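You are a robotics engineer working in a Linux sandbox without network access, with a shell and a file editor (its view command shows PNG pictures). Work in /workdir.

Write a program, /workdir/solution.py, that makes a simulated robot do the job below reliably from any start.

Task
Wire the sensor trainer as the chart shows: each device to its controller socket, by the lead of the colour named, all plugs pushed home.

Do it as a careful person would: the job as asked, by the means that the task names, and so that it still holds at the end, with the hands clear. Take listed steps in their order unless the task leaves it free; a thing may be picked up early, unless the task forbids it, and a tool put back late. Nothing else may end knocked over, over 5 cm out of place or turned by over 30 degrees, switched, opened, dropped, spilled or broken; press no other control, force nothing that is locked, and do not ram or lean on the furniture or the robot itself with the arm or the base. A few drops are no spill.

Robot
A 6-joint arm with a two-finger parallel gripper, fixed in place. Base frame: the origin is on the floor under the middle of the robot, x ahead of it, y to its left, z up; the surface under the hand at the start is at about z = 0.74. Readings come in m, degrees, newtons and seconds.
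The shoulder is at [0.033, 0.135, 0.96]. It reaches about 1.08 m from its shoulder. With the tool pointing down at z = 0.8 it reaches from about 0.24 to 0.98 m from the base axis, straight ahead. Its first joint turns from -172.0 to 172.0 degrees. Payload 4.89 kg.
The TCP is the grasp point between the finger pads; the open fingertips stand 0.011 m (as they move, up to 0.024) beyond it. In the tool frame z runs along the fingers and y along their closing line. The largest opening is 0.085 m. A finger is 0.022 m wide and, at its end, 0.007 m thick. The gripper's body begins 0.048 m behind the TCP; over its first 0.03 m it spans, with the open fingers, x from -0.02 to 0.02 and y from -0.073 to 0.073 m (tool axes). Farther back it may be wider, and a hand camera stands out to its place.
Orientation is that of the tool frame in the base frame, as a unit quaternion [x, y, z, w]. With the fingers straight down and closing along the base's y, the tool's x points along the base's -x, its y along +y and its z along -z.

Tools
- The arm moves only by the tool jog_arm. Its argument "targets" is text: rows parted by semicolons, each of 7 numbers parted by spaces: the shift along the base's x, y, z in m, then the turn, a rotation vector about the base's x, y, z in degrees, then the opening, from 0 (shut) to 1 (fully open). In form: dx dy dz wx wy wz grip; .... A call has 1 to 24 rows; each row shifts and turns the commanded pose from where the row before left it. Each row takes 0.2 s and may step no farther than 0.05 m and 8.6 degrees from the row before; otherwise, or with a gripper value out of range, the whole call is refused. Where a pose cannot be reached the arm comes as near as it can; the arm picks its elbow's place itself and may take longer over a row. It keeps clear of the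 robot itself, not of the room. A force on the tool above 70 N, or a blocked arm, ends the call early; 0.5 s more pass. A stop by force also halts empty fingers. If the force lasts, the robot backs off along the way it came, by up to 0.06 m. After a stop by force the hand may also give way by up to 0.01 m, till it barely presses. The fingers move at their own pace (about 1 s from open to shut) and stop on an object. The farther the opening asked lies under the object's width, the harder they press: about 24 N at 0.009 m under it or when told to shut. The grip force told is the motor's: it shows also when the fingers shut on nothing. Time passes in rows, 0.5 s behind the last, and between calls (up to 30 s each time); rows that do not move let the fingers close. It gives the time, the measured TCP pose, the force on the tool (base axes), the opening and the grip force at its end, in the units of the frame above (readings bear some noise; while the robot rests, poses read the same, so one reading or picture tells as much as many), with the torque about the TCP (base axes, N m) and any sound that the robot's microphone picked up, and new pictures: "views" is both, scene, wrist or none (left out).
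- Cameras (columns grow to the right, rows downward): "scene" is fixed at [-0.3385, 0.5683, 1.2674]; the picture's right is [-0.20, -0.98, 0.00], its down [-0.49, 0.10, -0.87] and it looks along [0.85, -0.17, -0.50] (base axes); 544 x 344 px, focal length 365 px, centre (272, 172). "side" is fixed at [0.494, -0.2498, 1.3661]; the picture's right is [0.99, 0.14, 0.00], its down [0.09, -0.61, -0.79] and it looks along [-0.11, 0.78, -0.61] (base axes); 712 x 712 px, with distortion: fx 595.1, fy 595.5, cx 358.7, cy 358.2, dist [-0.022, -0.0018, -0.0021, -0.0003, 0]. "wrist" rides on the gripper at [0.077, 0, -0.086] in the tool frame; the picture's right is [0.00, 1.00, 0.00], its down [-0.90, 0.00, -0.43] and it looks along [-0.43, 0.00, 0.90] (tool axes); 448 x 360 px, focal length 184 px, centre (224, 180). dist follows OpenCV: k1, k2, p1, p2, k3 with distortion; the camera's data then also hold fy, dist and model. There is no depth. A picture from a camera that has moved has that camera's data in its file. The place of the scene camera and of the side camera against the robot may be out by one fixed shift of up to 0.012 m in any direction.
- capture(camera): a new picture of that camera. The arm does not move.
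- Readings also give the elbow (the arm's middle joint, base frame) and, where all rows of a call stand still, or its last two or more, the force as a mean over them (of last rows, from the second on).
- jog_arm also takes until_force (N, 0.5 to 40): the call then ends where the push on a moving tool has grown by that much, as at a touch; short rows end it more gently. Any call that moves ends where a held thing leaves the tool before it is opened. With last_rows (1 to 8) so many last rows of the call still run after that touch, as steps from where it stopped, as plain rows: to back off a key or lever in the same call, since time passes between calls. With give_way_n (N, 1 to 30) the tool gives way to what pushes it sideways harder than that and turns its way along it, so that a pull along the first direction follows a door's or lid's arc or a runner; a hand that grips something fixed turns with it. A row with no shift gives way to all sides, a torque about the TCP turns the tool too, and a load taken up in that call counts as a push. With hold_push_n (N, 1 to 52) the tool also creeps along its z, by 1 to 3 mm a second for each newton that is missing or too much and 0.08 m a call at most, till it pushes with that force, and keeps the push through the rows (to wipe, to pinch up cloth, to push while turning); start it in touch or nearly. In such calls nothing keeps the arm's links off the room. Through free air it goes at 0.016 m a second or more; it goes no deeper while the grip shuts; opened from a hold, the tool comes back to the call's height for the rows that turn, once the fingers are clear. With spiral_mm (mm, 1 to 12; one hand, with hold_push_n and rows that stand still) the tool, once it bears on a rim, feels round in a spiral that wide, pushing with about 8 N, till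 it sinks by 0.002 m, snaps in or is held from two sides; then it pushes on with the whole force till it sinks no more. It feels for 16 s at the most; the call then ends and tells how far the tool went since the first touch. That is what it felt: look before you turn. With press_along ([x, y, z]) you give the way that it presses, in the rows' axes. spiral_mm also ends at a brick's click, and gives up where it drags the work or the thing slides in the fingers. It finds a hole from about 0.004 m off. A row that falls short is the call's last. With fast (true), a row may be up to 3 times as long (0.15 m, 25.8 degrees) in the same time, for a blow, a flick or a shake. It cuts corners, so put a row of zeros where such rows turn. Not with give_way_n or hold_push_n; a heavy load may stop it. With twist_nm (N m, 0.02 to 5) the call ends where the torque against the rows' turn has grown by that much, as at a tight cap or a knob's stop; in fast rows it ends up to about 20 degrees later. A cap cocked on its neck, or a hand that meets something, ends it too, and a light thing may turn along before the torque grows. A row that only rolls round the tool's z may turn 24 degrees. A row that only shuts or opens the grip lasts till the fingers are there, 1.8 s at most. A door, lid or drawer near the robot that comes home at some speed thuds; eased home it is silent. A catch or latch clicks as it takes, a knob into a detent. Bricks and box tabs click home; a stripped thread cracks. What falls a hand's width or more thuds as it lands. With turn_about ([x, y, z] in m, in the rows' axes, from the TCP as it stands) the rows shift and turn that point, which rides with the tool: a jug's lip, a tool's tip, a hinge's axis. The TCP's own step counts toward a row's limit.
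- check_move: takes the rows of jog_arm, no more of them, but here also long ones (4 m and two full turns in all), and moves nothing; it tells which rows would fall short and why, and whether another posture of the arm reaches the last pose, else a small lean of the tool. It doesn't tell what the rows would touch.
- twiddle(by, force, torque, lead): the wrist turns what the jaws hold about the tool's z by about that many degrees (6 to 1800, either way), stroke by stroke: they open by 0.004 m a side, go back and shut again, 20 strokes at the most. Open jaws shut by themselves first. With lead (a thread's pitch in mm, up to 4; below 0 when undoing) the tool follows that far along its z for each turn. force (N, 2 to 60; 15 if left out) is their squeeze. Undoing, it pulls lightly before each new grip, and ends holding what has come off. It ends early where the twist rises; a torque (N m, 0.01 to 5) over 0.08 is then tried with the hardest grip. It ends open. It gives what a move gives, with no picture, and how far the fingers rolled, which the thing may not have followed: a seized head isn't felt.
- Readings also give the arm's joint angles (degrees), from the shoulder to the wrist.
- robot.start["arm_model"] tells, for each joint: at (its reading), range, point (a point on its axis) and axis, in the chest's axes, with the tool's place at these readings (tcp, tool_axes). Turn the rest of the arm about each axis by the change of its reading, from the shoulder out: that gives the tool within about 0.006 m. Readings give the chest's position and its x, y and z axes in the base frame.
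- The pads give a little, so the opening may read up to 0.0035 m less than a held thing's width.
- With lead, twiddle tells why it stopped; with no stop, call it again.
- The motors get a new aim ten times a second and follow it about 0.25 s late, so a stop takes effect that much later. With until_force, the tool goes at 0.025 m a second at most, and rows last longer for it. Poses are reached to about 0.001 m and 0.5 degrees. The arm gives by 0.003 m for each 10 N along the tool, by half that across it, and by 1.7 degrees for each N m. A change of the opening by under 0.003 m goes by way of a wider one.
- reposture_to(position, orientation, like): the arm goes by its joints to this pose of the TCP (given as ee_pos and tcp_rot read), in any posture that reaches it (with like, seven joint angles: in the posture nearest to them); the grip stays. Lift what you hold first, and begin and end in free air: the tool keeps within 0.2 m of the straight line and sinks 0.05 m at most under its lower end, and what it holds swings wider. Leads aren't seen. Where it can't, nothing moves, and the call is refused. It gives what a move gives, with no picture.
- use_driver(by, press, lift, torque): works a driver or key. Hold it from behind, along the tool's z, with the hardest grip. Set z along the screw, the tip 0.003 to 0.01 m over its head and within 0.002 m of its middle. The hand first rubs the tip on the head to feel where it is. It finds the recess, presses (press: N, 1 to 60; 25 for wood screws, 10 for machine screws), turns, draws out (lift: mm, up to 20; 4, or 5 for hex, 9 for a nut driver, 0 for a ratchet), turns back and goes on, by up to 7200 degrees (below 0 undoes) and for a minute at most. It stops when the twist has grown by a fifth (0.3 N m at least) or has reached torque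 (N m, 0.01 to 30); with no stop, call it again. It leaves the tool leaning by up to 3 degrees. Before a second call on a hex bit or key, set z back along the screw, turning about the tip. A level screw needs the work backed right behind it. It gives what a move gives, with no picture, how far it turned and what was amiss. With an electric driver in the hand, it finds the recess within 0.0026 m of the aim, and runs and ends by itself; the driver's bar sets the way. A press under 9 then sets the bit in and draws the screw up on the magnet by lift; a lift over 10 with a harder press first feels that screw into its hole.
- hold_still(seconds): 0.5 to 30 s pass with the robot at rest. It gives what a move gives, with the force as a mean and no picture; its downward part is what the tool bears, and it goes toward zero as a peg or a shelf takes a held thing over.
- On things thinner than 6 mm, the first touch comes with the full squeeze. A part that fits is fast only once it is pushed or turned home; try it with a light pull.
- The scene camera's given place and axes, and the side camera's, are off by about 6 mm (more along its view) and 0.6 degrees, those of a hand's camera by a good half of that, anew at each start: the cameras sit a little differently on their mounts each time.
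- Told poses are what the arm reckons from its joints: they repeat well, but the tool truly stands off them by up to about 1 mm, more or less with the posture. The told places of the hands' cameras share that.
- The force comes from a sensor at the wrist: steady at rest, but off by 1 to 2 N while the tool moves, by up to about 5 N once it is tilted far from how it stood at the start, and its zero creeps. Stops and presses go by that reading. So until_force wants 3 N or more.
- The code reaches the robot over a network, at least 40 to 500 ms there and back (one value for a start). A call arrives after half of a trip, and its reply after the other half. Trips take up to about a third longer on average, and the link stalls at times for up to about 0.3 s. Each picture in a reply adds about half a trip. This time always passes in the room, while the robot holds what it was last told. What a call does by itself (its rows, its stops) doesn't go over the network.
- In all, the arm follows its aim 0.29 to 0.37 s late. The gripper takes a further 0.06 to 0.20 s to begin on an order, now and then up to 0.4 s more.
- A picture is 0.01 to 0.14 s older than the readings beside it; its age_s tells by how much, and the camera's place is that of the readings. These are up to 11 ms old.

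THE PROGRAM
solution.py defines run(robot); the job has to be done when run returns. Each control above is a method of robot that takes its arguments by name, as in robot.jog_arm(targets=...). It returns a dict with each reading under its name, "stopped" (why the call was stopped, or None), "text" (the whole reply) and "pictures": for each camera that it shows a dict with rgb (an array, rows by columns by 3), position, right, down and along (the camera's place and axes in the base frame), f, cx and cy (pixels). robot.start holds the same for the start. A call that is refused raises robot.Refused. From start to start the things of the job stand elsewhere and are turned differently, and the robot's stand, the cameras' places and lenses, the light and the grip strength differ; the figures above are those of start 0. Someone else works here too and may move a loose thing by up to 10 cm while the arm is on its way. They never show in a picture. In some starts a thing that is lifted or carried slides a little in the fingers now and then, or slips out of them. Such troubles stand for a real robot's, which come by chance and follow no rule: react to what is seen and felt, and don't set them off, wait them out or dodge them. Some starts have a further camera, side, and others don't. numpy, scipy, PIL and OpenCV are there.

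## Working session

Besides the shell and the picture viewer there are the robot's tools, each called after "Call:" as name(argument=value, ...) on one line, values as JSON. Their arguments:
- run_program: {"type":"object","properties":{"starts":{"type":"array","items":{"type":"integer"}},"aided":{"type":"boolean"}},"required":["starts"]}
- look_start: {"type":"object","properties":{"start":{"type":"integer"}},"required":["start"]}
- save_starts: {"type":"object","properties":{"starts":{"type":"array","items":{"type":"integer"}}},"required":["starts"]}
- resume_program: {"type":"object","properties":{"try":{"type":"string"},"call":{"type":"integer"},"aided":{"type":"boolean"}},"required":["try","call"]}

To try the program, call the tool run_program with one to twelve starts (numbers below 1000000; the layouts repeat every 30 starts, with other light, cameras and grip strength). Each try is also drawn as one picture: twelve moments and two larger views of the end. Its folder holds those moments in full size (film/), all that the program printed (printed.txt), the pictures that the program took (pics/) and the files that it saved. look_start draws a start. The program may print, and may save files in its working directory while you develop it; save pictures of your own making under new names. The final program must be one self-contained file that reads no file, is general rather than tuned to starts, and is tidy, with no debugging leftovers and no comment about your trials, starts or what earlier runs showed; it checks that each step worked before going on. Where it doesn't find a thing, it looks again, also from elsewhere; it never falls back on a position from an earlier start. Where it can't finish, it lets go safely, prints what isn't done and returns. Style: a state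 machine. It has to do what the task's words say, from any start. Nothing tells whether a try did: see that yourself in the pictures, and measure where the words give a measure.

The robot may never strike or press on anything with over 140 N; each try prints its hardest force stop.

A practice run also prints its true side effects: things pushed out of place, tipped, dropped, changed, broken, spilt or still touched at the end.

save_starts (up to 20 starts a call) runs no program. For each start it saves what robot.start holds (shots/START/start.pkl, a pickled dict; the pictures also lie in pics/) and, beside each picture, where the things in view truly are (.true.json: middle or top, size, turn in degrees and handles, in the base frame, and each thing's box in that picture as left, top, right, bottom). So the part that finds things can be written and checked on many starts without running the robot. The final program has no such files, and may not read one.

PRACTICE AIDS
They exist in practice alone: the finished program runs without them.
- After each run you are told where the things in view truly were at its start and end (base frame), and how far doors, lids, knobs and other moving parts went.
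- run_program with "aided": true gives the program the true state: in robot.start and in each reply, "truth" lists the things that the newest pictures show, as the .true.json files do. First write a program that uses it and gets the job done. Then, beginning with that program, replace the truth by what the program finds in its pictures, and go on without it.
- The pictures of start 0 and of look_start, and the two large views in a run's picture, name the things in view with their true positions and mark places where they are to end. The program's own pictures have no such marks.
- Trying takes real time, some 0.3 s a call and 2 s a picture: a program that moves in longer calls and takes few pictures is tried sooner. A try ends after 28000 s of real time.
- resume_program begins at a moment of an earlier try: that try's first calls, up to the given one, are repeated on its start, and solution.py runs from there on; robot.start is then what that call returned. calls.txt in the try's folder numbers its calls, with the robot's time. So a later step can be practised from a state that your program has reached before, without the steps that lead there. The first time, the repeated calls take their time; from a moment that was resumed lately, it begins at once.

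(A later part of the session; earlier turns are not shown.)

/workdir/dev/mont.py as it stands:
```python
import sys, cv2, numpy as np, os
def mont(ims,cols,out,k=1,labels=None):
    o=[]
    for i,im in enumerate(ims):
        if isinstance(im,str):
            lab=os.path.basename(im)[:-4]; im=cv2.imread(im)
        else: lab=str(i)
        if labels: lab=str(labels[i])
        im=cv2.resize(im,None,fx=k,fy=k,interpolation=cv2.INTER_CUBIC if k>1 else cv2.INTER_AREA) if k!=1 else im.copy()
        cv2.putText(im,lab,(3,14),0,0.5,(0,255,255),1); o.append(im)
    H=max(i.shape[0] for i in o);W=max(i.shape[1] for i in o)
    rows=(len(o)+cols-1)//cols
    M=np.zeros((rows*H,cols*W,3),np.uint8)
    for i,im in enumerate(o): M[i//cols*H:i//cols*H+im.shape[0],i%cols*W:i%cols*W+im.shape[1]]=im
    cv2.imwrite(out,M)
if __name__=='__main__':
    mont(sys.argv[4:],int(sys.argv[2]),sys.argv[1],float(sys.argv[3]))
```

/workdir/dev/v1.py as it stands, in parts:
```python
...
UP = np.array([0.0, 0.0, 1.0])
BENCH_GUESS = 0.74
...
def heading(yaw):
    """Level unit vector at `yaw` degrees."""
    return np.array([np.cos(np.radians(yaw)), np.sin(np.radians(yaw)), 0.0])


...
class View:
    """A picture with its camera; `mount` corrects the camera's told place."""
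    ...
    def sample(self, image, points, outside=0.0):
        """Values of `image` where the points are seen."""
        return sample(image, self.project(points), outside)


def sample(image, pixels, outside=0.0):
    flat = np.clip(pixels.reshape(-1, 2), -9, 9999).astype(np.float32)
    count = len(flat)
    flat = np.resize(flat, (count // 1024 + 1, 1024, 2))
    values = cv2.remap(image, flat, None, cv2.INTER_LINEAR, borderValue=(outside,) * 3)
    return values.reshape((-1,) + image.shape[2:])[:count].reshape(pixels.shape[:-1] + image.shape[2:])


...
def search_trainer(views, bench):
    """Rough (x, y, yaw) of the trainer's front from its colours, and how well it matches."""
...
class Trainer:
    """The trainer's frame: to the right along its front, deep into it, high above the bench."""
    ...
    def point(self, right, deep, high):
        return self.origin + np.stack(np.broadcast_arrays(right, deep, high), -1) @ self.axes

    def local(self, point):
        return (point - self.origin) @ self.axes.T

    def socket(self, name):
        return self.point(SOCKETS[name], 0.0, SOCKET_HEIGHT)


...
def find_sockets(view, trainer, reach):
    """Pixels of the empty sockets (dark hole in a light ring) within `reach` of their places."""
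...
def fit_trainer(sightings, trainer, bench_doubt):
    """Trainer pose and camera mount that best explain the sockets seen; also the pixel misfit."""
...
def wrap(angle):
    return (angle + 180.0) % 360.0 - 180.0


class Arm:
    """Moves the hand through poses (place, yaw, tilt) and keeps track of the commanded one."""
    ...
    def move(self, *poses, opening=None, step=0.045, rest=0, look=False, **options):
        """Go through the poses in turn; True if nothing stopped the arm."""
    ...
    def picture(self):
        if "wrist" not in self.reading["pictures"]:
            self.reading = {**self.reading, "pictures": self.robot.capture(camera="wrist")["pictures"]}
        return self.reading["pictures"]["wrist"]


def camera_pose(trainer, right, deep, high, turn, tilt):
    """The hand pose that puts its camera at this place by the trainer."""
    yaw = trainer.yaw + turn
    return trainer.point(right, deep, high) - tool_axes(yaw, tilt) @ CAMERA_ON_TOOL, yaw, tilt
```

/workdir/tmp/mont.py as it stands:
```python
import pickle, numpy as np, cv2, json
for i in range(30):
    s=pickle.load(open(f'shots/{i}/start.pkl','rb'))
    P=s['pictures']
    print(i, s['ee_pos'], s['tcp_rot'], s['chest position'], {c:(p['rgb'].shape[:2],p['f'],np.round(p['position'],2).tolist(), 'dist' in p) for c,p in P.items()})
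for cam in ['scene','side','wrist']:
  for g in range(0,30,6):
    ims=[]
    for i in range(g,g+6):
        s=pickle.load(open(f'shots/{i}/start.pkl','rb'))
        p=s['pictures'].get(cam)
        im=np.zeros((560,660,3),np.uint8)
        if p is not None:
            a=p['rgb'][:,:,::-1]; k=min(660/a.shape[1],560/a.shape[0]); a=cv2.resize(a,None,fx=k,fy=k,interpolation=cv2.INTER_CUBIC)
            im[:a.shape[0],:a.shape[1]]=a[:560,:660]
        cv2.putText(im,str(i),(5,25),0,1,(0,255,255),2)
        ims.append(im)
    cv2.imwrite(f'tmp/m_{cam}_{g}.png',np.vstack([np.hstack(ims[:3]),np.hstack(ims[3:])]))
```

View /workdir/tmp/a.png

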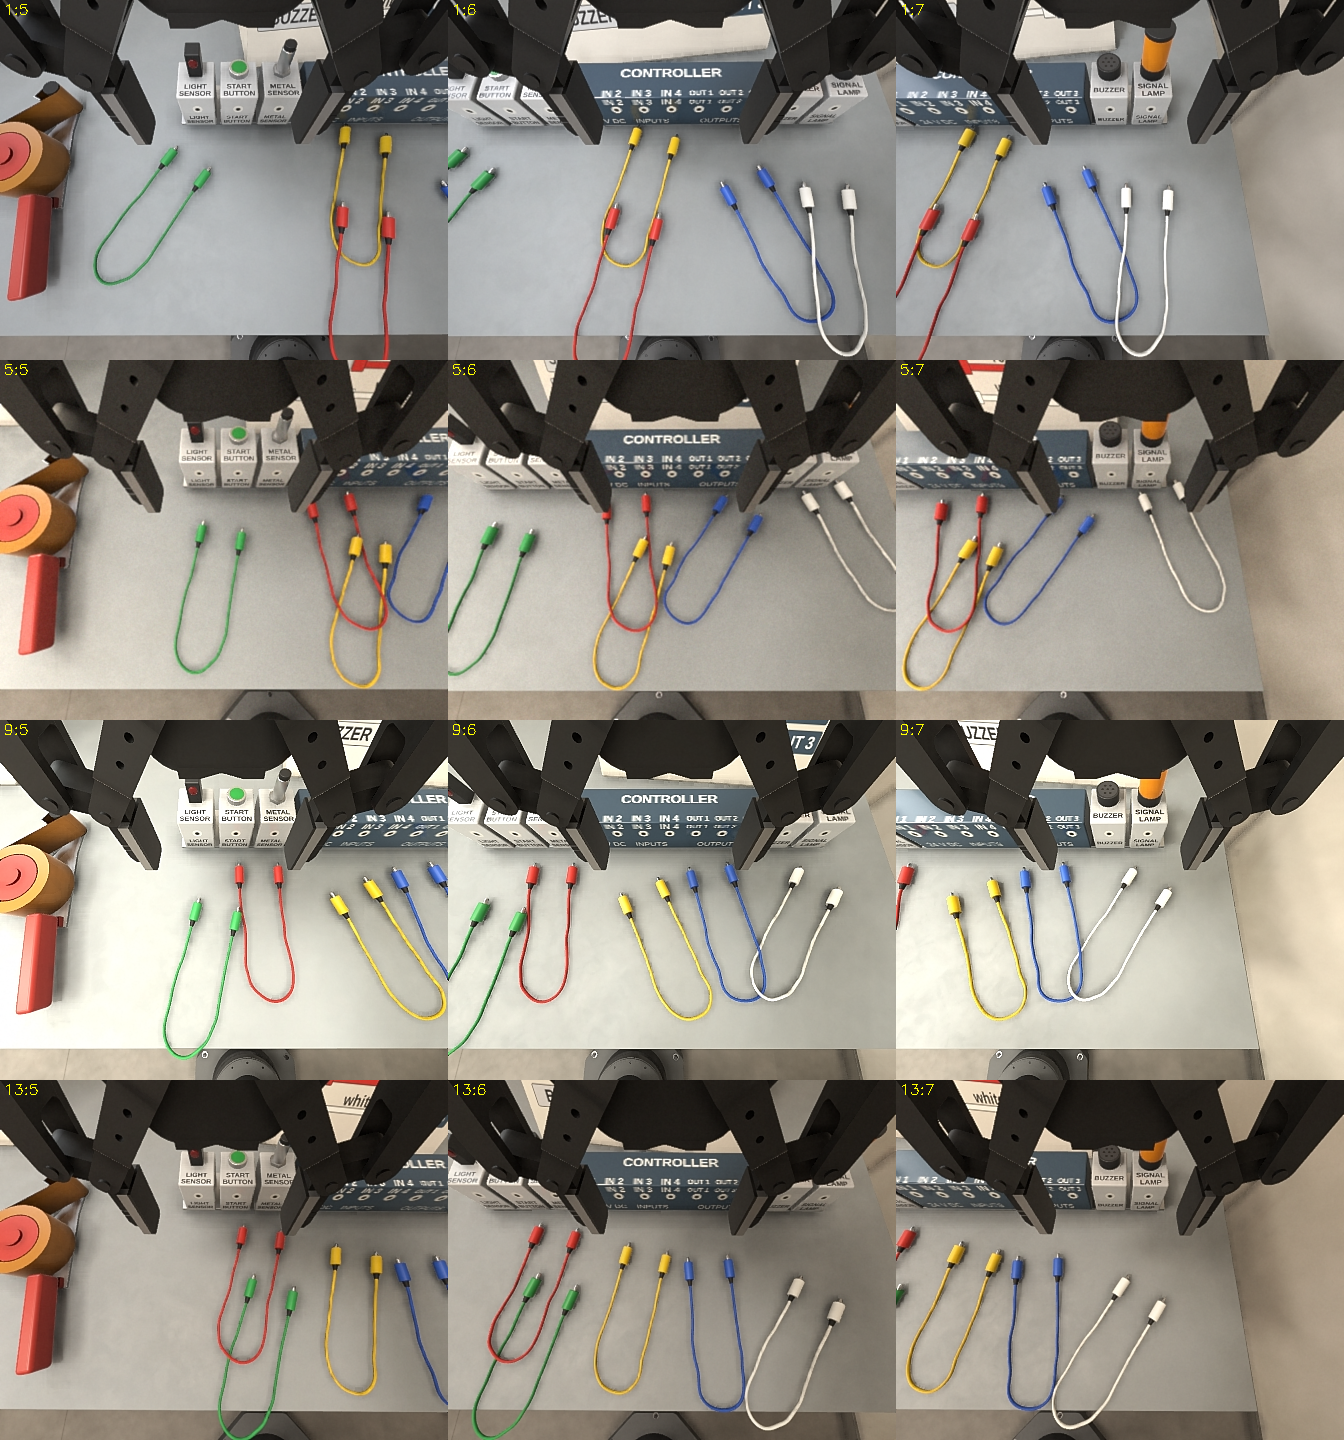

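```bash
cd /workdir; cat > dev/exp3.py <<'E'

CHART = {"yellow": ("LIGHT SENSOR", "IN 2"), "green": ("START BUTTON", "IN 4"), "blue": ("METAL SENSOR", "IN 1"), "red": ("OUT 1", "SIGNAL LAMP"), "white": ("OUT 3", "BUZZER")}
def run(robot):
    arm = Arm(robot)
    pose, score = search_trainer([View(robot.start["pictures"]["scene"])], BENCH_GUESS)
    tr = Trainer(*pose, BENCH_GUESS); print(pose, score)
    p = camera_pose(tr, -0.03, -0.23, 0.27, 0, 30)
    arm.move(p, rest=1, look=True)
    pose, score = search_trainer([View(arm.picture())], BENCH_GUESS)
    tr = Trainer(*pose, BENCH_GUESS); print(pose, score)
    S = [(arm.picture(), find_sockets(View(arm.picture()), tr, 0.016))]
    tr, mount, e = fit_trainer(S, tr, 0.0005); print(len(S[0][1]), tr.origin, tr.yaw, mount, e)
    for v in [(-0.16, -0.14, 0.17, -30, 30), (0.10, -0.14, 0.17, 30, 30), (0, -0.12, 0.24, 0, 0)]:
        arm.move(camera_pose(tr, *v), rest=1, look=True)
        S.append((arm.picture(), find_sockets(View(arm.picture(), mount), tr, 0.008)))
        tr, mount, e = fit_trainer(S, tr, 0.003); print(len(S[-1][1]), tr.origin, tr.yaw, np.round(mount*1000,2), e)
    T = 15
    def plugs(colour):
        return [x for x in arm.reading["truth"] if x["name"] == colour + " plug"]
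    def show(tag, colour):
        print(tag, [(np.round(tr.local(np.array(x["centre"])), 3).tolist(), round(wrap(x["yaw"] + 90 - tr.yaw)), x["tilt"]) for x in plugs(colour)], "tcp", np.round(tr.local(arm.tcp), 4))
    def grasp(pl):
        c = np.array(pl["centre"]); yaw = pl["yaw"] + 90
        if abs(wrap(yaw - tr.yaw)) > 110: yaw += 180
        g = c - heading(yaw) * 0.006; g[2] = 0.7665
        arm.move((g + UP * 0.12, yaw, T), g + UP * 0.05, opening=0.03, rest=1, look=True)
        arm.move(g + UP * 0.012, step=0.03)
        arm.move(g - UP * 0.002, until_force=4, step=0.005)
        arm.move(arm.place + UP * 0.001)
        arm.move(opening=0.0, rest=1, look=True)
        return arm.place[2]
    def spiral(s, z0, off):
        goal = s - tr.inward * 0.04 + tr.right * off[0]; goal[2] = z0 + 0.0425 + off[1]
        arm.move((goal, tr.yaw, T), step=0.02, rest=1, look=True); show("pre", colour)
        arm.move(goal + tr.inward * 0.025, step=0.002, until_force=5)
        print("touch", np.round(tr.local(arm.tcp) - tr.local(s), 4), arm.reading.get("heard"))
        arm.move(rest=3, hold_push_n=16, spiral_mm=7, press_along=[float(v) for v in tr.inward], look=True)
        arm.place = arm.tcp
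        print(arm.reading["text"]); show("spiral", colour)
        print("end", np.round(tr.local(arm.tcp) - tr.local(s), 4), arm.reading.get("heard"))
    colour = "white"
    arm.move(camera_pose(tr, 0.2, -0.18, 0.30, 0, -10), opening=0.085, rest=1, look=True); show("start", colour)
    z0 = grasp(plugs(colour)[0])
    s0 = tr.local(arm.place)[0]
    arm.move(arm.place + UP * 0.03, (tr.point(s0, -0.13, 0.25), tr.yaw, 30), (tr.point(s0, -0.13, 0.52), tr.yaw, 50), step=0.025, look=True, )
    show("up", colour)
    arm.move(tr.point(-0.1, -0.13, 0.52), tr.point(0.25, -0.13, 0.52), step=0.03, look=True); show("flown", colour)
    for i in range(5):
        arm.reading = robot.jog_arm(targets="0 0 0 0 0 0 0", views="both" if i == 4 else "scene"); show("wait %.1f" % arm.reading["t"], colour)
    for pose in [(tr.point(0.25, -0.13, 0.46), tr.yaw, 50), (tr.point(0.25, -0.18, 0.41), tr.yaw, 45), (tr.point(0.25, -0.24, 0.33), tr.yaw, 35), (tr.point(0.2, -0.22, 0.22), tr.yaw, 25), (tr.point(0.126, -0.1, 0.11), tr.yaw, 15)]:
        arm.move(pose, step=0.015); arm.reading = robot.jog_arm(targets="0 0 0 0 0 0 0", views="scene"); show("land", colour)
    s = tr.socket("OUT 3")
    spiral(s, z0, (0.003, 0.002))
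    for i in range(7):
        arm.move(arm.place - tr.inward * 0.001, rest=3); print("pull", np.round(tr.local(arm.tcp) - tr.local(s), 4), round(arm.force @ tr.inward, 1), arm.reading.get("heard"))
    arm.move(arm.place - tr.inward * 0.015, step=0.003)
    spiral(s, z0, (-0.001, -0.005))
    arm.move(opening=0.028, rest=1)
    arm.move(arm.place + UP * 0.04 - tr.inward * 0.01, arm.place + UP * 0.1 - tr.inward * 0.05)
    arm.move(camera_pose(tr, 0.2, -0.18, 0.30, 0, -10), opening=0.085, rest=1, look=True); show("half", colour)
    print("end")
E
cat dev/v1.py dev/exp3.py dev/logtail.py > solution.py
```

```text
(no output)
```

Call:
run_program(starts=[0,13,9], aided=true)

```text
start 0: the program ran to its end; ended at 92 s after 44 calls; force stops 0; side effects: none; picture: runs/008_start0/film.png
truly, at the start (base frame, m): yellow lead middle [0.391, 0.345, 0.743]; yellow plug middle [0.431, 0.462, 0.747], turned -35.0 degrees; yellow plug middle [0.487, 0.422, 0.747], turned -35.0 degrees; green lead middle [0.101, 0.566, 0.743]; green plug middle [0.206, 0.629, 0.747], turned -75.0 degrees; green plug middle [0.224, 0.564, 0.747], turned -75.0 degrees; blue lead middle [0.486, 0.284, 0.743]; blue plug middle [0.545, 0.393, 0.747], turned -44.0 degrees; blue plug middle [0.593, 0.345, 0.747], turned -45.0 degrees; red lead middle [0.316, 0.538, 0.743]; red plug middle [0.366, 0.651, 0.747], turned -40.0 degrees; red plug middle [0.418, 0.607, 0.747], turned -40.0 degrees; white lead middle [0.526, 0.144, 0.743]; white plug middle [0.535, 0.266, 0.747], turned -20.0 degrees; white plug middle [0.598, 0.243, 0.747], turned -20.0 degrees
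truly, at the end (base frame, m): yellow lead middle [0.391, 0.345, 0.743]; yellow plug middle [0.431, 0.462, 0.747], turned -35.0 degrees; yellow plug middle [0.487, 0.422, 0.747], turned -35.0 degrees; green lead middle [0.101, 0.566, 0.743]; green plug middle [0.206, 0.629, 0.747], turned -75.0 degrees; green plug middle [0.224, 0.564, 0.747], turned -75.0 degrees; blue lead middle [0.49, 0.283, 0.743]; blue plug middle [0.545, 0.393, 0.747], turned -44.0 degrees; blue plug middle [0.596, 0.348, 0.747], turned -43.0 degrees; red lead middle [0.316, 0.538, 0.743]; red plug middle [0.366, 0.651, 0.747], turned -40.0 degrees; red plug middle [0.418, 0.607, 0.747], turned -40.0 degrees; white lead middle [0.503, 0.309, 0.759]; white plug middle [0.623, 0.416, 0.79], turned -45.0 degrees; white plug middle [0.592, 0.211, 0.747], turned -100.0 degrees; wiring chart middle [0.739, 0.696, 0.873], turned -46.0 degrees
end

start 13: the program ran to its end; ended at 89 s after 44 calls; force stops 0; side effects: none; picture: runs/008_start13/film.png
truly, at the start (base frame, m): yellow lead middle [0.639, -0.002, 0.743]; yellow plug middle [0.762, 0.006, 0.747], turned -102.0 degrees; yellow plug middle [0.748, -0.06, 0.747], turned -102.0 degrees; green lead middle [0.584, 0.155, 0.743]; green plug middle [0.707, 0.154, 0.747], turned -108.0 degrees; green plug middle [0.688, 0.089, 0.747], turned -106.0 degrees; blue lead middle [0.62, -0.143, 0.743]; blue plug middle [0.736, -0.101, 0.747], turned -86.0 degrees; blue plug middle [0.741, -0.169, 0.747], turned -86.0 degrees; red lead middle [0.679, 0.159, 0.744]; red plug middle [0.798, 0.167, 0.747], turned -102.0 degrees; red plug middle [0.79, 0.1, 0.747], turned -102.0 degrees; white lead middle [0.591,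 -0.239, 0.743]; white plug middle [0.709, -0.275, 0.747], turned -123.0 degrees; white plug middle [0.672, -0.332, 0.747], turned -123.0 degrees
truly, at the end (base frame, m): yellow lead middle [0.639, -0.002, 0.743]; yellow plug middle [0.762, 0.006, 0.747], turned -102.0 degrees; yellow plug middle [0.748, -0.06, 0.747], turned -102.0 degrees; green lead middle [0.584, 0.155, 0.743]; green plug middle [0.707, 0.154, 0.747], turned -108.0 degrees; green plug middle [0.688, 0.089, 0.747], turned -106.0 degrees; blue lead middle [0.62, -0.143, 0.743]; blue plug middle [0.736, -0.101, 0.747], turned -86.0 degrees; blue plug middle [0.741, -0.169, 0.747], turned -86.0 degrees; red lead middle [0.679, 0.159, 0.744]; red plug middle [0.798, 0.167, 0.747], turned -102.0 degrees; red plug middle [0.79, 0.1, 0.747], turned -102.0 degrees; white lead middle [0.678, -0.189, 0.756]; white plug middle [0.835, -0.196, 0.79], turned -90.0 degrees; white plug middle [0.664, -0.325, 0.747], turned -155.0 degrees; wiring chart middle [1.09, -0.018, 0.873], turned -97.0 degrees
end

start 9: the program ran to its end; ended at 94 s after 44 calls; force stops 0; side effects: none; picture: runs/008_start9/film.png
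truly, at the start (base frame, m): yellow lead middle [0.549, -0.175, 0.743]; yellow plug middle [0.642, -0.096, 0.747], turned -66.0 degrees; yellow plug middle [0.67, -0.158, 0.747], turned -66.0 degrees; green lead middle [0.508, 0.139, 0.743]; green plug middle [0.631, 0.144, 0.747], turned -103.0 degrees; green plug middle [0.615, 0.078, 0.747], turned -103.0 degrees; blue lead middle [0.578, -0.27, 0.744]; blue plug middle [0.688, -0.209, 0.747], turned -77.0 degrees; blue plug middle [0.698, -0.277, 0.747], turned -75.0 degrees; red lead middle [0.578, 0.029, 0.743]; red plug middle [0.696, 0.07, 0.747], turned -90.0 degrees; red plug middle [0.696, 0.002, 0.747], turned -90.0 degrees; white lead middle [0.574, -0.354, 0.744]; white plug middle [0.693, -0.389, 0.747], turned -121.0 degrees; white plug middle [0.654, -0.446, 0.747], turned -124.0 degrees
truly, at the end (base frame, m): yellow lead middle [0.548, -0.175, 0.743]; yellow plug middle [0.642, -0.096, 0.747], turned -66.0 degrees; yellow plug middle [0.67, -0.158, 0.747], turned -66.0 degrees; green lead middle [0.508, 0.139, 0.743]; green plug middle [0.631, 0.144, 0.747], turned -103.0 degrees; green plug middle [0.615, 0.078, 0.747], turned -103.0 degrees; blue lead middle [0.637, -0.347, 0.745]; blue plug middle [0.665, -0.231, 0.748], turned 175.0 degrees; blue plug middle [0.707, -0.261, 0.747], turned 134.0 degrees; red lead middle [0.578, 0.029, 0.743]; red plug middle [0.696, 0.07, 0.747], turned -90.0 degrees; red plug middle [0.696, 0.002, 0.747], turned -90.0 degrees; white lead middle [0.578, -0.293, 0.754]; white plug middle [0.735, -0.296, 0.79], turned -89.0 degrees; white plug middle [0.563, -0.431, 0.747], turned -155.0 degrees; wiring chart middle [1.001, -0.245, 0.873], turned -95.0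 degrees
end
```

```bash
cd /workdir; sed -n '/^start/,$p' runs/008_start0/trace.txt | cut -c1-230 | grep -v "^joint\|^elbow\|^chest\|^torque\|^tcp_rot" | sed 's/real.*//' 
```

```text
start [([0.171, -0.184, 0.006], 25, 90), ([0.231, -0.155, 0.006], 25, 90)] tcp [ 0.1998 -0.119   0.202 ]
   #6 t=15.7 [0.5333, 0.2607, 0.8162] F [-0.2, 0.3, -0.5] w 0.03 views=wrist   
   #7 t=17.0 [0.5333, 0.2607, 0.7784] F [0.0, 0.2, 0.2] w 0.03    
   #8 t=18.6 [0.5328, 0.2606, 0.7687] F [0.0, -0.4, 1.6] w 0.0304 until_=4 stopped in row 3: the force on the tool changed by as much a  
   #9 t=19.6 [0.5327, 0.2606, 0.769] F [-0.2, 0.5, 0.0] w 0.03    
   #10 t=21.3 [0.5331, 0.2603, 0.7703] F [-0.33, 0.06, 1.42] w 0.0148 views=wrist   
   #11 t=26.4 [0.5743, 0.3025, 1.2603] F [-0.6, 0.5, 0.1] w 0.0148 views=wrist   
up [([0.173, -0.112, 0.504], 3, 125), ([0.13, -0.194, 0.094], -176, 7)] tcp [ 0.1726 -0.1301  0.5198]
   #12 t=31.7 [0.6294, 0.2478, 1.2601] F [-0.7, 0.5, 0.3] w 0.0148 views=wrist   
flown [([0.25, -0.112, 0.504], 3, 125), ([0.173, -0.167, 0.097], -174, 14)] tcp [ 0.2502 -0.1298  0.5196]
   #13 t=32.8 [0.6291, 0.248, 1.2604] F [-0.85, 0.63, 0.21] w 0.0148 views=scene   
wait 32.8 [([0.25, -0.112, 0.504], 3, 125), ([0.214, -0.166, 0.091], -172, 7)] tcp [ 0.2499 -0.1299  0.5199]
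   #14 t=34.0 [0.6291, 0.248, 1.2604] F [-0.81, 0.61, 0.18] w 0.0148 views=scene   
wait 34.0 [([0.25, -0.112, 0.504], 3, 125), ([0.234, -0.166, 0.09], -171, 4)] tcp [ 0.2499 -0.1299  0.5199]
   #15 t=35.0 [0.6291, 0.248, 1.2604] F [-0.75, 0.62, 0.17] w 0.0148 views=scene   
wait 35.0 [([0.25, -0.112, 0.504], 3, 125), ([0.242, -0.166, 0.09], -171, 3)] tcp [ 0.2499 -0.1299  0.5199]
   #16 t=36.2 [0.6291, 0.248, 1.2604] F [-0.71, 0.58, 0.2] w 0.0148 views=scene   
wait 36.2 [([0.25, -0.112, 0.504], 3, 125), ([0.246, -0.167, 0.09], -171, 2)] tcp [ 0.2499 -0.1299  0.5199]
   #17 t=37.3 [0.6291, 0.248, 1.2604] F [-0.66, 0.57, 0.19] w 0.0148 views=both   
wait 37.3 [([0.25, -0.112, 0.504], 3, 125), ([0.247, -0.167, 0.09], -170, 2)] tcp [ 0.2499 -0.1299  0.5199]
   #18 t=39.3 [0.6289, 0.2478, 1.1998] F [-0.8, 0.4, 0.6] w 0.0148    
   #19 t=40.3 [0.6289, 0.2478, 1.2] F [-0.7, 0.41, 0.73] w 0.0148 views=scene   
land [([0.25, -0.112, 0.444], 3, 125), ([0.252, -0.167, 0.03], -170, 3)] tcp [ 0.2499 -0.1302  0.4595]
   #20 t=42.2 [0.5928, 0.2126, 1.1505] F [-0.5, 0.9, 0.5] w 0.0148    
   #21 t=43.2 [0.593, 0.2128, 1.1506] F [-0.44, 0.74, 0.35] w 0.0148 views=scene   
land [([0.25, -0.164, 0.393], 3, 120), ([0.249, -0.179, 0.02], -167, 33)] tcp [ 0.2493 -0.1803  0.4101]
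   #22 t=45.5 [0.551, 0.1703, 1.0704] F [0.0, 0.6, 0.3] w 0.0148    
   #23 t=46.6 [0.551, 0.1703, 1.0704] F [-0.25, 0.36, 0.35] w 0.0148 views=scene   
land [([0.25, -0.226, 0.31], 1, 110), ([0.251, -0.189, 0.012], -135, 64)] tcp [ 0.2496 -0.24    0.3299]
   #24 t=49.3 [0.5288, 0.219, 0.9609] F [-0.2, 0.3, 0.3] w 0.0148    
   #25 t=50.4 [0.5288, 0.2188, 0.9609] F [-0.34, 0.02, 0.07] w 0.0148 views=scene   
land [([0.2, -0.211, 0.198], 0, 100), ([0.244, -0.192, 0.006], -6, 90)] tcp [ 0.1996 -0.2215  0.2204]
   #26 t=53.7 [0.5613, 0.356, 0.8499] F [0.2, -0.1, 0.2] w 0.0148    
   #27 t=54.7 [0.5613, 0.356, 0.8497] F [-0.24, 0.03, 0.4] w 0.0148 views=scene   
land [([0.126, -0.095, 0.086], -2, 90), ([0.245, -0.184, 0.006], -35, 90)] tcp [ 0.1255 -0.1015  0.1092]
   #28 t=56.6 [0.6058, 0.3968, 0.8134] F [0.3, 0.2, 0.0] w 0.0148 views=wrist   
pre [([0.129, -0.035, 0.05], -2, 90), ([0.248, -0.183, 0.006], -49, 90)] tcp [ 0.1281 -0.0412  0.0729]
   #29 t=59.1 [0.6129, 0.4039, 0.8136] F [-1.1, -0.5, -0.2] w 0.0148 until_=5 stopped in row 8: the force on the tool changed by as much a  
touch [ 0.0021 -0.0312  0.0231] None
   #30 t=63.4 [0.6194, 0.4127, 0.8143] F [-6.54, -4.78, 1.14] w 0.014 hold_p=16 spiral=7 press_=[0.7074893036717643, 0.7067240516566858, 0.0] views=wrist stopped in row 3: it sank and bears again, or is held from t snap 
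t: 63.4
ee_pos: [0.6194, 0.4127, 0.8143]
ft_force: [-1.5, -1.5, -0.3]
mean force: [-6.54, -4.78, 1.14]
width: 0.014
grasp_force: 23.6
the tool went since the first touch: [0.0061, 0.0086, 0.0004]
heard: snap
stopped in row 3: it sank and bears again, or is held from two sides; the commanded pose is now the measured one
spiral [([0.126, -0.016, 0.05], -2, 86), ([0.249, -0.183, 0.006], -51, 90)] tcp [ 0.1265 -0.0203  0.0738]
end [ 0.0005 -0.0203  0.0238] snap
   #31 t=65.1 [0.6192, 0.4128, 0.8142] F [-0.05, 2.59, -0.26] w 0.014    
pull [ 0.0003 -0.0204  0.0237] 1.8 None
   #32 t=66.7 [0.6191, 0.4128, 0.8141] F [3.45, 4.77, -1.1] w 0.014    
pull [ 0.0002 -0.0205  0.0236] 5.8 None
   #33 t=68.3 [0.6191, 0.4128, 0.8141] F [3.61, 5.32, -1.17] w 0.014    
pull [ 0.0002 -0.0205  0.0236] 6.3 None
   #34 t=69.9 [0.6186, 0.4122, 0.8142] F [6.42, 6.76, -1.35] w 0.014    
pull [ 0.0003 -0.0213  0.0237] 9.3 None
   #35 t=71.6 [0.6179, 0.4115, 0.8142] F [6.79, 6.7, -1.03] w 0.014    
pull [ 0.0003 -0.0223  0.0237] 9.5 None
   #36 t=73.2 [0.617, 0.4106, 0.8143] F [6.84, 6.84, -1.23] w 0.014    
pull [ 0.0003 -0.0235  0.0238] 9.7 None
   #37 t=74.8 [0.615, 0.4089, 0.8145] F [3.96, 3.85, -0.47] w 0.014    
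pull [ 0.0001 -0.0261  0.024 ] 5.5 None
   #38 t=76.7 [0.6037, 0.3971, 0.8143] F [0.2, 0.0, 0.0] w 0.014   pop 
   #39 t=77.9 [0.6042, 0.3997, 0.8073] F [-0.1, -0.3, 0.2] w 0.014 views=wrist   
pre [([0.125, -0.035, 0.044], 0, 90), ([0.25, -0.182, 0.006], -55, 90)] tcp [ 0.1249 -0.0403  0.0668]
   #40 t=80.2 [0.6106, 0.4067, 0.8069] F [-1.0, -0.6, 0.1] w 0.014 until_=5 stopped in row 8: the force on the tool changed by as much a  
touch [-0.0015 -0.0308  0.0164] None
   #41 t=86.8 [0.6194, 0.4129, 0.8126] F [-5.93, -5.27, 1.19] w 0.014 hold_p=16 spiral=7 press_=[0.7074893036717643, 0.7067240516566858, 0.0] views=wrist stopped in row 3: it sank and bears again, or is held from t snap 
t: 86.8
ee_pos: [0.6194, 0.4129, 0.8126]
ft_force: [-2.0, -2.0, -0.1]
mean force: [-5.93, -5.27, 1.19]
width: 0.014
grasp_force: 23.7
the tool went since the first touch: [0.0084, 0.0063, 0.0055]
heard: snap
stopped in row 3: it sank and bears again, or is held from two sides; the commanded pose is now the measured one
spiral [([0.127, -0.015, 0.049], 0, 90), ([0.25, -0.182, 0.006], -55, 90)] tcp [ 0.1263 -0.0202  0.0721]
end [ 0.0003 -0.0202  0.0221] snap
   #42 t=88.3 [0.6194, 0.4129, 0.8126] F [-0.25, -0.38, -0.04] w 0.028    
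   #43 t=89.8 [0.5846, 0.3775, 0.9126] F [-0.3, 0.0, 0.1] w 0.028    
   #44 t=91.4 [0.6017, 0.2905, 0.9423] F [0.1, 0.0, -0.1] w 0.0852 views=wrist   
half [([0.127, -0.015, 0.049], 0, 90), ([0.25, -0.182, 0.006], -55, 90)] tcp [ 0.2004 -0.1192  0.2018]
end
```

View /workdir/runs/008_start9/film.png

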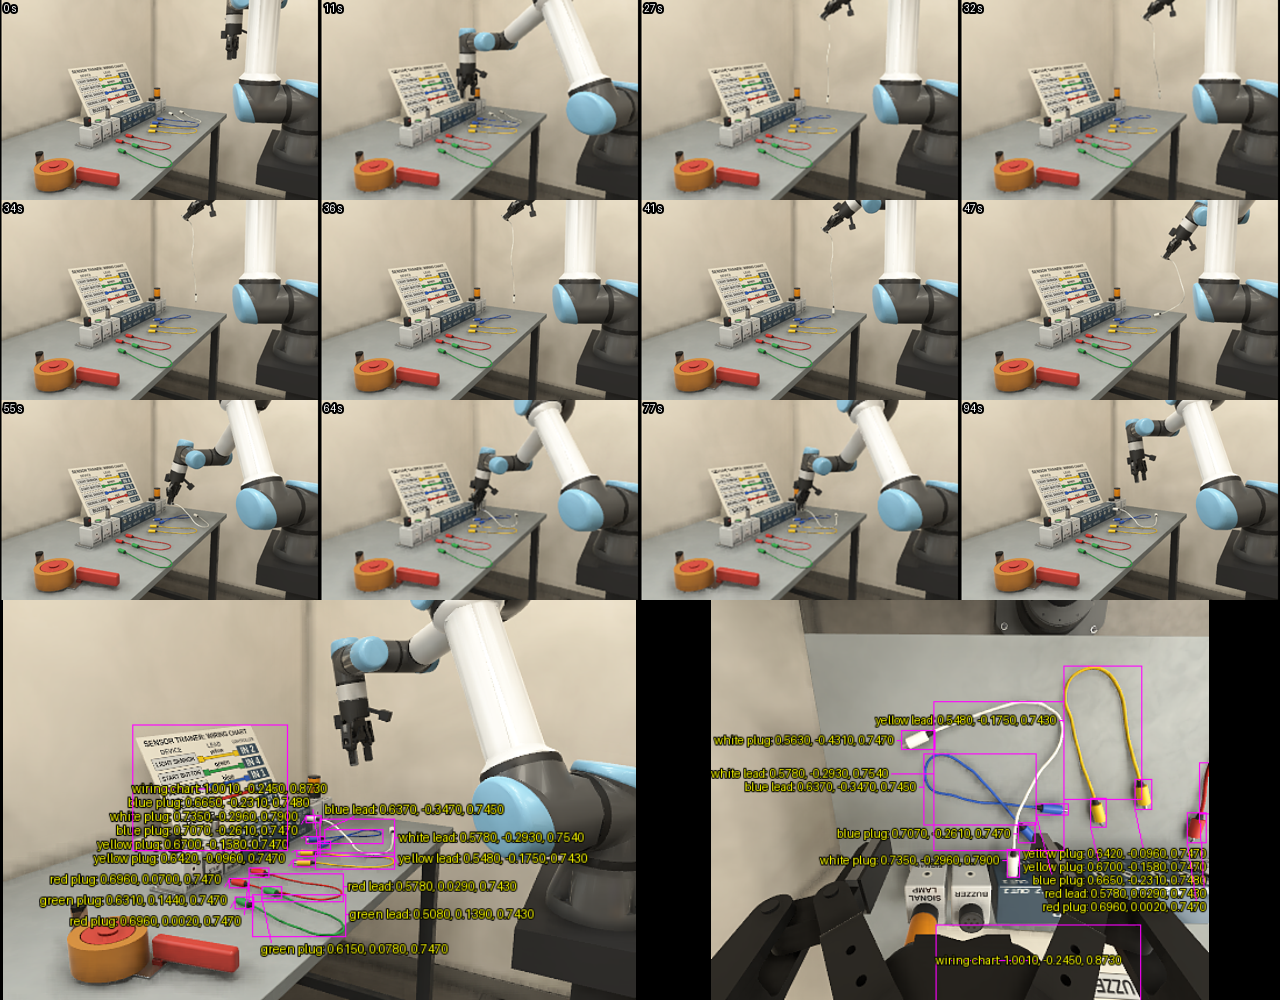

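```bash
cd /workdir; for s in 13 9; do grep -E "^(start|up|land|pre|touch|spiral|end|half)" runs/008_start$s/trace.txt | cut -c1-150; done; python3 - <<'E'
import pickle,cv2,sys
sys.path.insert(0,'dev')
from mont import mont
L=pickle.load(open('runs/008_start9/log.pkl','rb'))
ims=[cv2.rotate(L[i][2]['pictures']['wrist']['rgb'][...,::-1].copy(),cv2.ROTATE_180) for i in (5,6,10,11)]
ims[0]=cv2.resize(ims[0][170:320,100:287],(448,360),interpolation=cv2.INTER_CUBIC)
mont(ims,2,'tmp/a.png',1.4)
E
```

```text
start [([0.206, -0.141, 0.007], -33, 90), ([0.263, -0.178, 0.007], -33, 90)] tcp [ 0.1997 -0.1193  0.2026]
up [([0.202, -0.114, 0.508], -11, 126), ([0.147, -0.177, 0.096], 158, 8)] tcp [ 0.2022 -0.1301  0.5196]
land [([0.25, -0.114, 0.447], -11, 126), ([0.253, -0.172, 0.032], 164, 2)] tcp [ 0.2503 -0.1298  0.4596]
land [([0.25, -0.165, 0.396], -10, 120), ([0.248, -0.184, 0.02], 173, 36)] tcp [ 0.2497 -0.1796  0.4095]
land [([0.251, -0.228, 0.314], -7, 111), ([0.25, -0.194, 0.012], -139, 68)] tcp [ 0.2504 -0.2402  0.3299]
land [([0.2, -0.211, 0.202], -3, 101), ([0.245, -0.198, 0.007], 0, 90)] tcp [ 0.1997 -0.2204  0.2198]
land [([0.125, -0.095, 0.091], 0, 91), ([0.248, -0.19, 0.007], -35, 90)] tcp [ 0.125  -0.1007  0.1099]
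pre [([0.128, -0.034, 0.051], 0, 91), ([0.254, -0.186, 0.007], -55, 90)] tcp [ 0.1282 -0.0403  0.0699]
touch [ 0.0014 -0.0298  0.019 ] None
spiral [([0.127, -0.015, 0.051], 0, 88), ([0.255, -0.187, 0.007], -59, 90)] tcp [ 0.1269 -0.0205  0.0697]
end [ 0.0009 -0.0205  0.0197] snap
pre [([0.125, -0.034, 0.045], 0, 91), ([0.255, -0.183, 0.007], -65, 90)] tcp [ 0.125  -0.04    0.0644]
touch [-0.0014 -0.0307  0.0135] None
spiral [([0.127, -0.015, 0.051], 0, 88), ([0.256, -0.186, 0.007], -65, 90)] tcp [ 0.1271 -0.0204  0.0697]
end [ 0.0011 -0.0204  0.0197] snap
half [([0.127, -0.015, 0.05], 0, 89), ([0.256, -0.186, 0.007], -65, 90)] tcp [ 0.1994 -0.1189  0.2019]
end
start [([0.218, -0.057, 0.005], -31, 90), ([0.275, -0.096, 0.005], -34, 90)] tcp [ 0.1998 -0.1191  0.2021]
up [([0.215, -0.114, 0.506], -9, 125), ([0.235, -0.147, 0.091], 169, 7)] tcp [ 0.2142 -0.1306  0.5202]
land [([0.251, -0.113, 0.445], -9, 125), ([0.259, -0.171, 0.031], 167, 3)] tcp [ 0.2505 -0.13    0.4598]
land [([0.25, -0.165, 0.394], -8, 120), ([0.254, -0.182, 0.018], 172, 36)] tcp [ 0.2498 -0.1796  0.41  ]
land [([0.251, -0.228, 0.312], -5, 110), ([0.257, -0.193, 0.01], -138, 69)] tcp [ 0.2506 -0.24    0.3298]
land [([0.2, -0.211, 0.2], -2, 100), ([0.251, -0.196, 0.005], 1, 90)] tcp [ 0.1999 -0.2206  0.2197]
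land [([0.125, -0.094, 0.088], 1, 90), ([0.253, -0.189, 0.005], -36, 90)] tcp [ 0.1256 -0.1004  0.1095]
pre [([0.128, -0.034, 0.048], 1, 90), ([0.257, -0.186, 0.005], -56, 90)] tcp [ 0.1287 -0.04    0.0697]
touch [ 0.0011 -0.0291  0.019 ] None
spiral [([0.125, -0.014, 0.049], 2, 87), ([0.259, -0.187, 0.005], -61, 90)] tcp [ 0.1258 -0.0197  0.0709]
end [-0.0002 -0.0197  0.0209] snap
pre [([0.124, -0.033, 0.042], 1, 90), ([0.259, -0.185, 0.005], -65, 90)] tcp [ 0.1249 -0.0394  0.0633]
touch [-0.0009 -0.03    0.0127] None
spiral [([0.125, -0.014, 0.048], 1, 89), ([0.26, -0.187, 0.005], -65, 90)] tcp [ 0.1258 -0.0199  0.0699]
end [-0.0002 -0.0199  0.0199] snap
half [([0.125, -0.014, 0.048], 1, 89), ([0.26, -0.187, 0.005], -65, 90)] tcp [ 0.2    -0.1187  0.2023]
end
```

View /workdir/tmp/a.png

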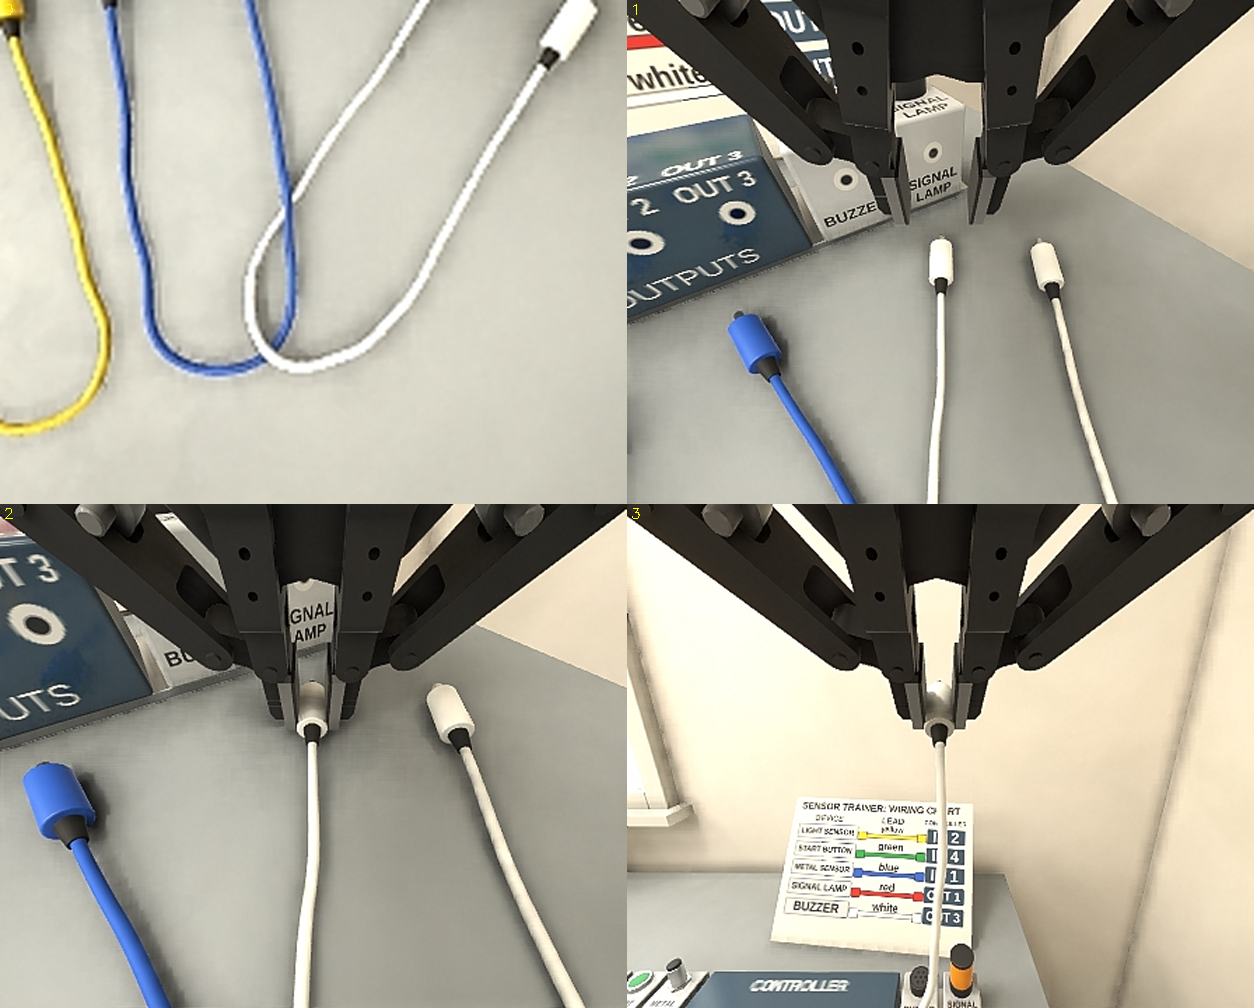

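```bash
cd /workdir; cat > dev/data.py <<'E'
"""dev helper: load logs, calibrate from calls 1..4"""
import pickle, sys, os, numpy as np
sys.path.insert(0,'/workdir/dev')
import v1
def load(run):
    L=pickle.load(open(f'/workdir/runs/{run}/log.pkl','rb'))
    c=f'/workdir/tmp/cal_{run}.pkl'
    if os.path.exists(c): return (L,)+pickle.load(open(c,'rb'))
    pose,_=v1.search_trainer([v1.View(L[1][2]['pictures']['wrist'])],0.74)
    tr=v1.Trainer(*pose,0.74); S=[]; mount=np.zeros(6)
    for i in (1,2,3,4):
        p=L[i][2]['pictures']['wrist']
        S.append((p,v1.find_sockets(v1.View(p,mount),tr,0.03 if i==1 else 0.008)))
        tr,mount,e=v1.fit_trainer(S,tr,0.0005 if i==1 else 0.003)
    out=((*tr.origin[:2],tr.yaw,tr.bench),mount)
    pickle.dump(out,open(c,'wb'))
    return (L,)+out
E
python3 - <<'E'
import sys; sys.path.insert(0,'dev')
from data import *
from v1 import *
import glob,colorsys
for run in sorted(os.listdir('runs')):
    if run[:3] not in('007','006'): continue
    L,p,mount=load(run); tr=Trainer(*p)
    r=L[6 if run[:3]=='007' else 5][2]; v=View(r['pictures']['wrist'],mount)
    g=tr.point(np.linspace(-0.3,0.3,60)[:,None],np.linspace(-0.28,-0.06,30),0.0)
    px=v.sample(v.rgb,g).reshape(-1,3); bench=np.median(px[px.sum(1)>0],0)
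    o=f"{run:12s} bench {p[3]:.4f} {bench.round()}"
    seen=set()
    for x in r['truth']:
        if x['name'].endswith('plug') and x['name'] not in seen:
            c=v.sample(v.rgb,np.array([x['centre']]))[0]/bench
            if c.sum()==0: continue
            seen.add(x['name']); h=colorsys.rgb_to_hsv(*c)
            o+=f" {x['name'][0]}:{h[0]*360:4.0f} {h[1]:.2f} {h[2]:.2f}"
    print(o)
E
```

```text
006_start0   bench 0.7405 [131. 135. 137.] y:  46 0.73 1.66 g: 133 0.58 0.98 b: 225 0.62 1.17 r:   2 0.73 1.27 w:  27 0.04 1.67
006_start20  bench 0.7400 [147. 144. 138.] y:  47 0.72 1.63 g: 133 0.55 1.08 b: 225 0.60 1.20 r:   2 0.68 1.40
006_start25  bench 0.7401 [142. 143. 140.] y:  49 0.73 1.62 g: 134 0.58 1.09 b: 223 0.70 1.12 r:   2 0.66 1.51 w: 102 0.01 1.58
006_start3   bench 0.7402 [129. 136. 141.] y:  46 0.74 1.42 g: 133 0.59 1.06 b: 223 0.67 1.20 r:   3 0.68 1.46 w:  42 0.04 1.60
007_start1   bench 0.7410 [175. 176. 177.] y:  48 0.82 1.42 g: 133 0.62 0.75 b: 224 0.57 1.33 r:   3 0.68 1.31 w:  30 0.05 1.43
007_start13  bench 0.7403 [153. 146. 134.] y:  47 0.84 1.44 g: 130 0.60 0.83 b: 224 0.62 1.34 r:   4 0.77 1.11 w:  40 0.05 1.40
007_start14  bench 0.7415 [161. 166. 165.] y:  48 0.74 1.45 g: 133 0.58 0.90 b: 225 0.62 1.07 r:   1 0.68 1.24 w:  27 0.03 1.29
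007_start18  bench 0.7393 [148. 141. 135.] y:  47 0.85 1.43 g: 131 0.61 0.84 b: 224 0.67 1.15 r:   3 0.76 1.20 w:  35 0.06 1.42
007_start2   bench 0.7407 [151. 145. 142.] y:  47 0.82 1.50 g: 131 0.59 0.34 b: 224 0.60 1.33 r:   3 0.75 1.19 w:  40 0.06 1.38
007_start22  bench 0.7405 [191. 186. 173.] y:  57 0.67 1.33 g: 132 0.55 0.94 b: 223 0.68 1.04 r:   3 0.70 1.24 w:  36 0.05 1.28
007_start24  bench 0.7405 [165. 162. 158.] y:  48 0.79 1.51 g: 132 0.58 0.85 b: 223 0.66 1.12 r:   3 0.69 1.27 w:  33 0.04 1.49
007_start28  bench 0.7404 [150. 153. 161.] y:  47 0.78 1.60 g: 133 0.56 0.91 b: 224 0.69 1.17 r:   2 0.71 1.38 w:  35 0.05 1.65
007_start4   bench 0.7409 [160. 155. 148.] y:  48 0.80 1.35 g: 132 0.62 0.83 b: 224 0.68 0.96 r:   3 0.75 1.18 w:  94 0.01 1.40
007_start5   bench 0.7409 [169. 164. 153.] y:  49 0.78 1.50 g: 133 0.58 0.84 b: 224 0.69 0.98 r:   4 0.53 0.40 w:  22 0.04 1.42
007_start6   bench 0.7406 [196. 194. 192.] y:  55 0.66 1.30 g: 134 0.56 0.94 b: 223 0.67 1.17 r:   3 0.69 1.24 w: 213 0.02 1.33
007_start9   bench 0.7425 [198. 196. 181.] y:  61 0.48 1.30 g: 132 0.59 0.81 b: 225 0.56 1.18 r:   3 0.74 1.14 w:  79 0.01 1.29
```

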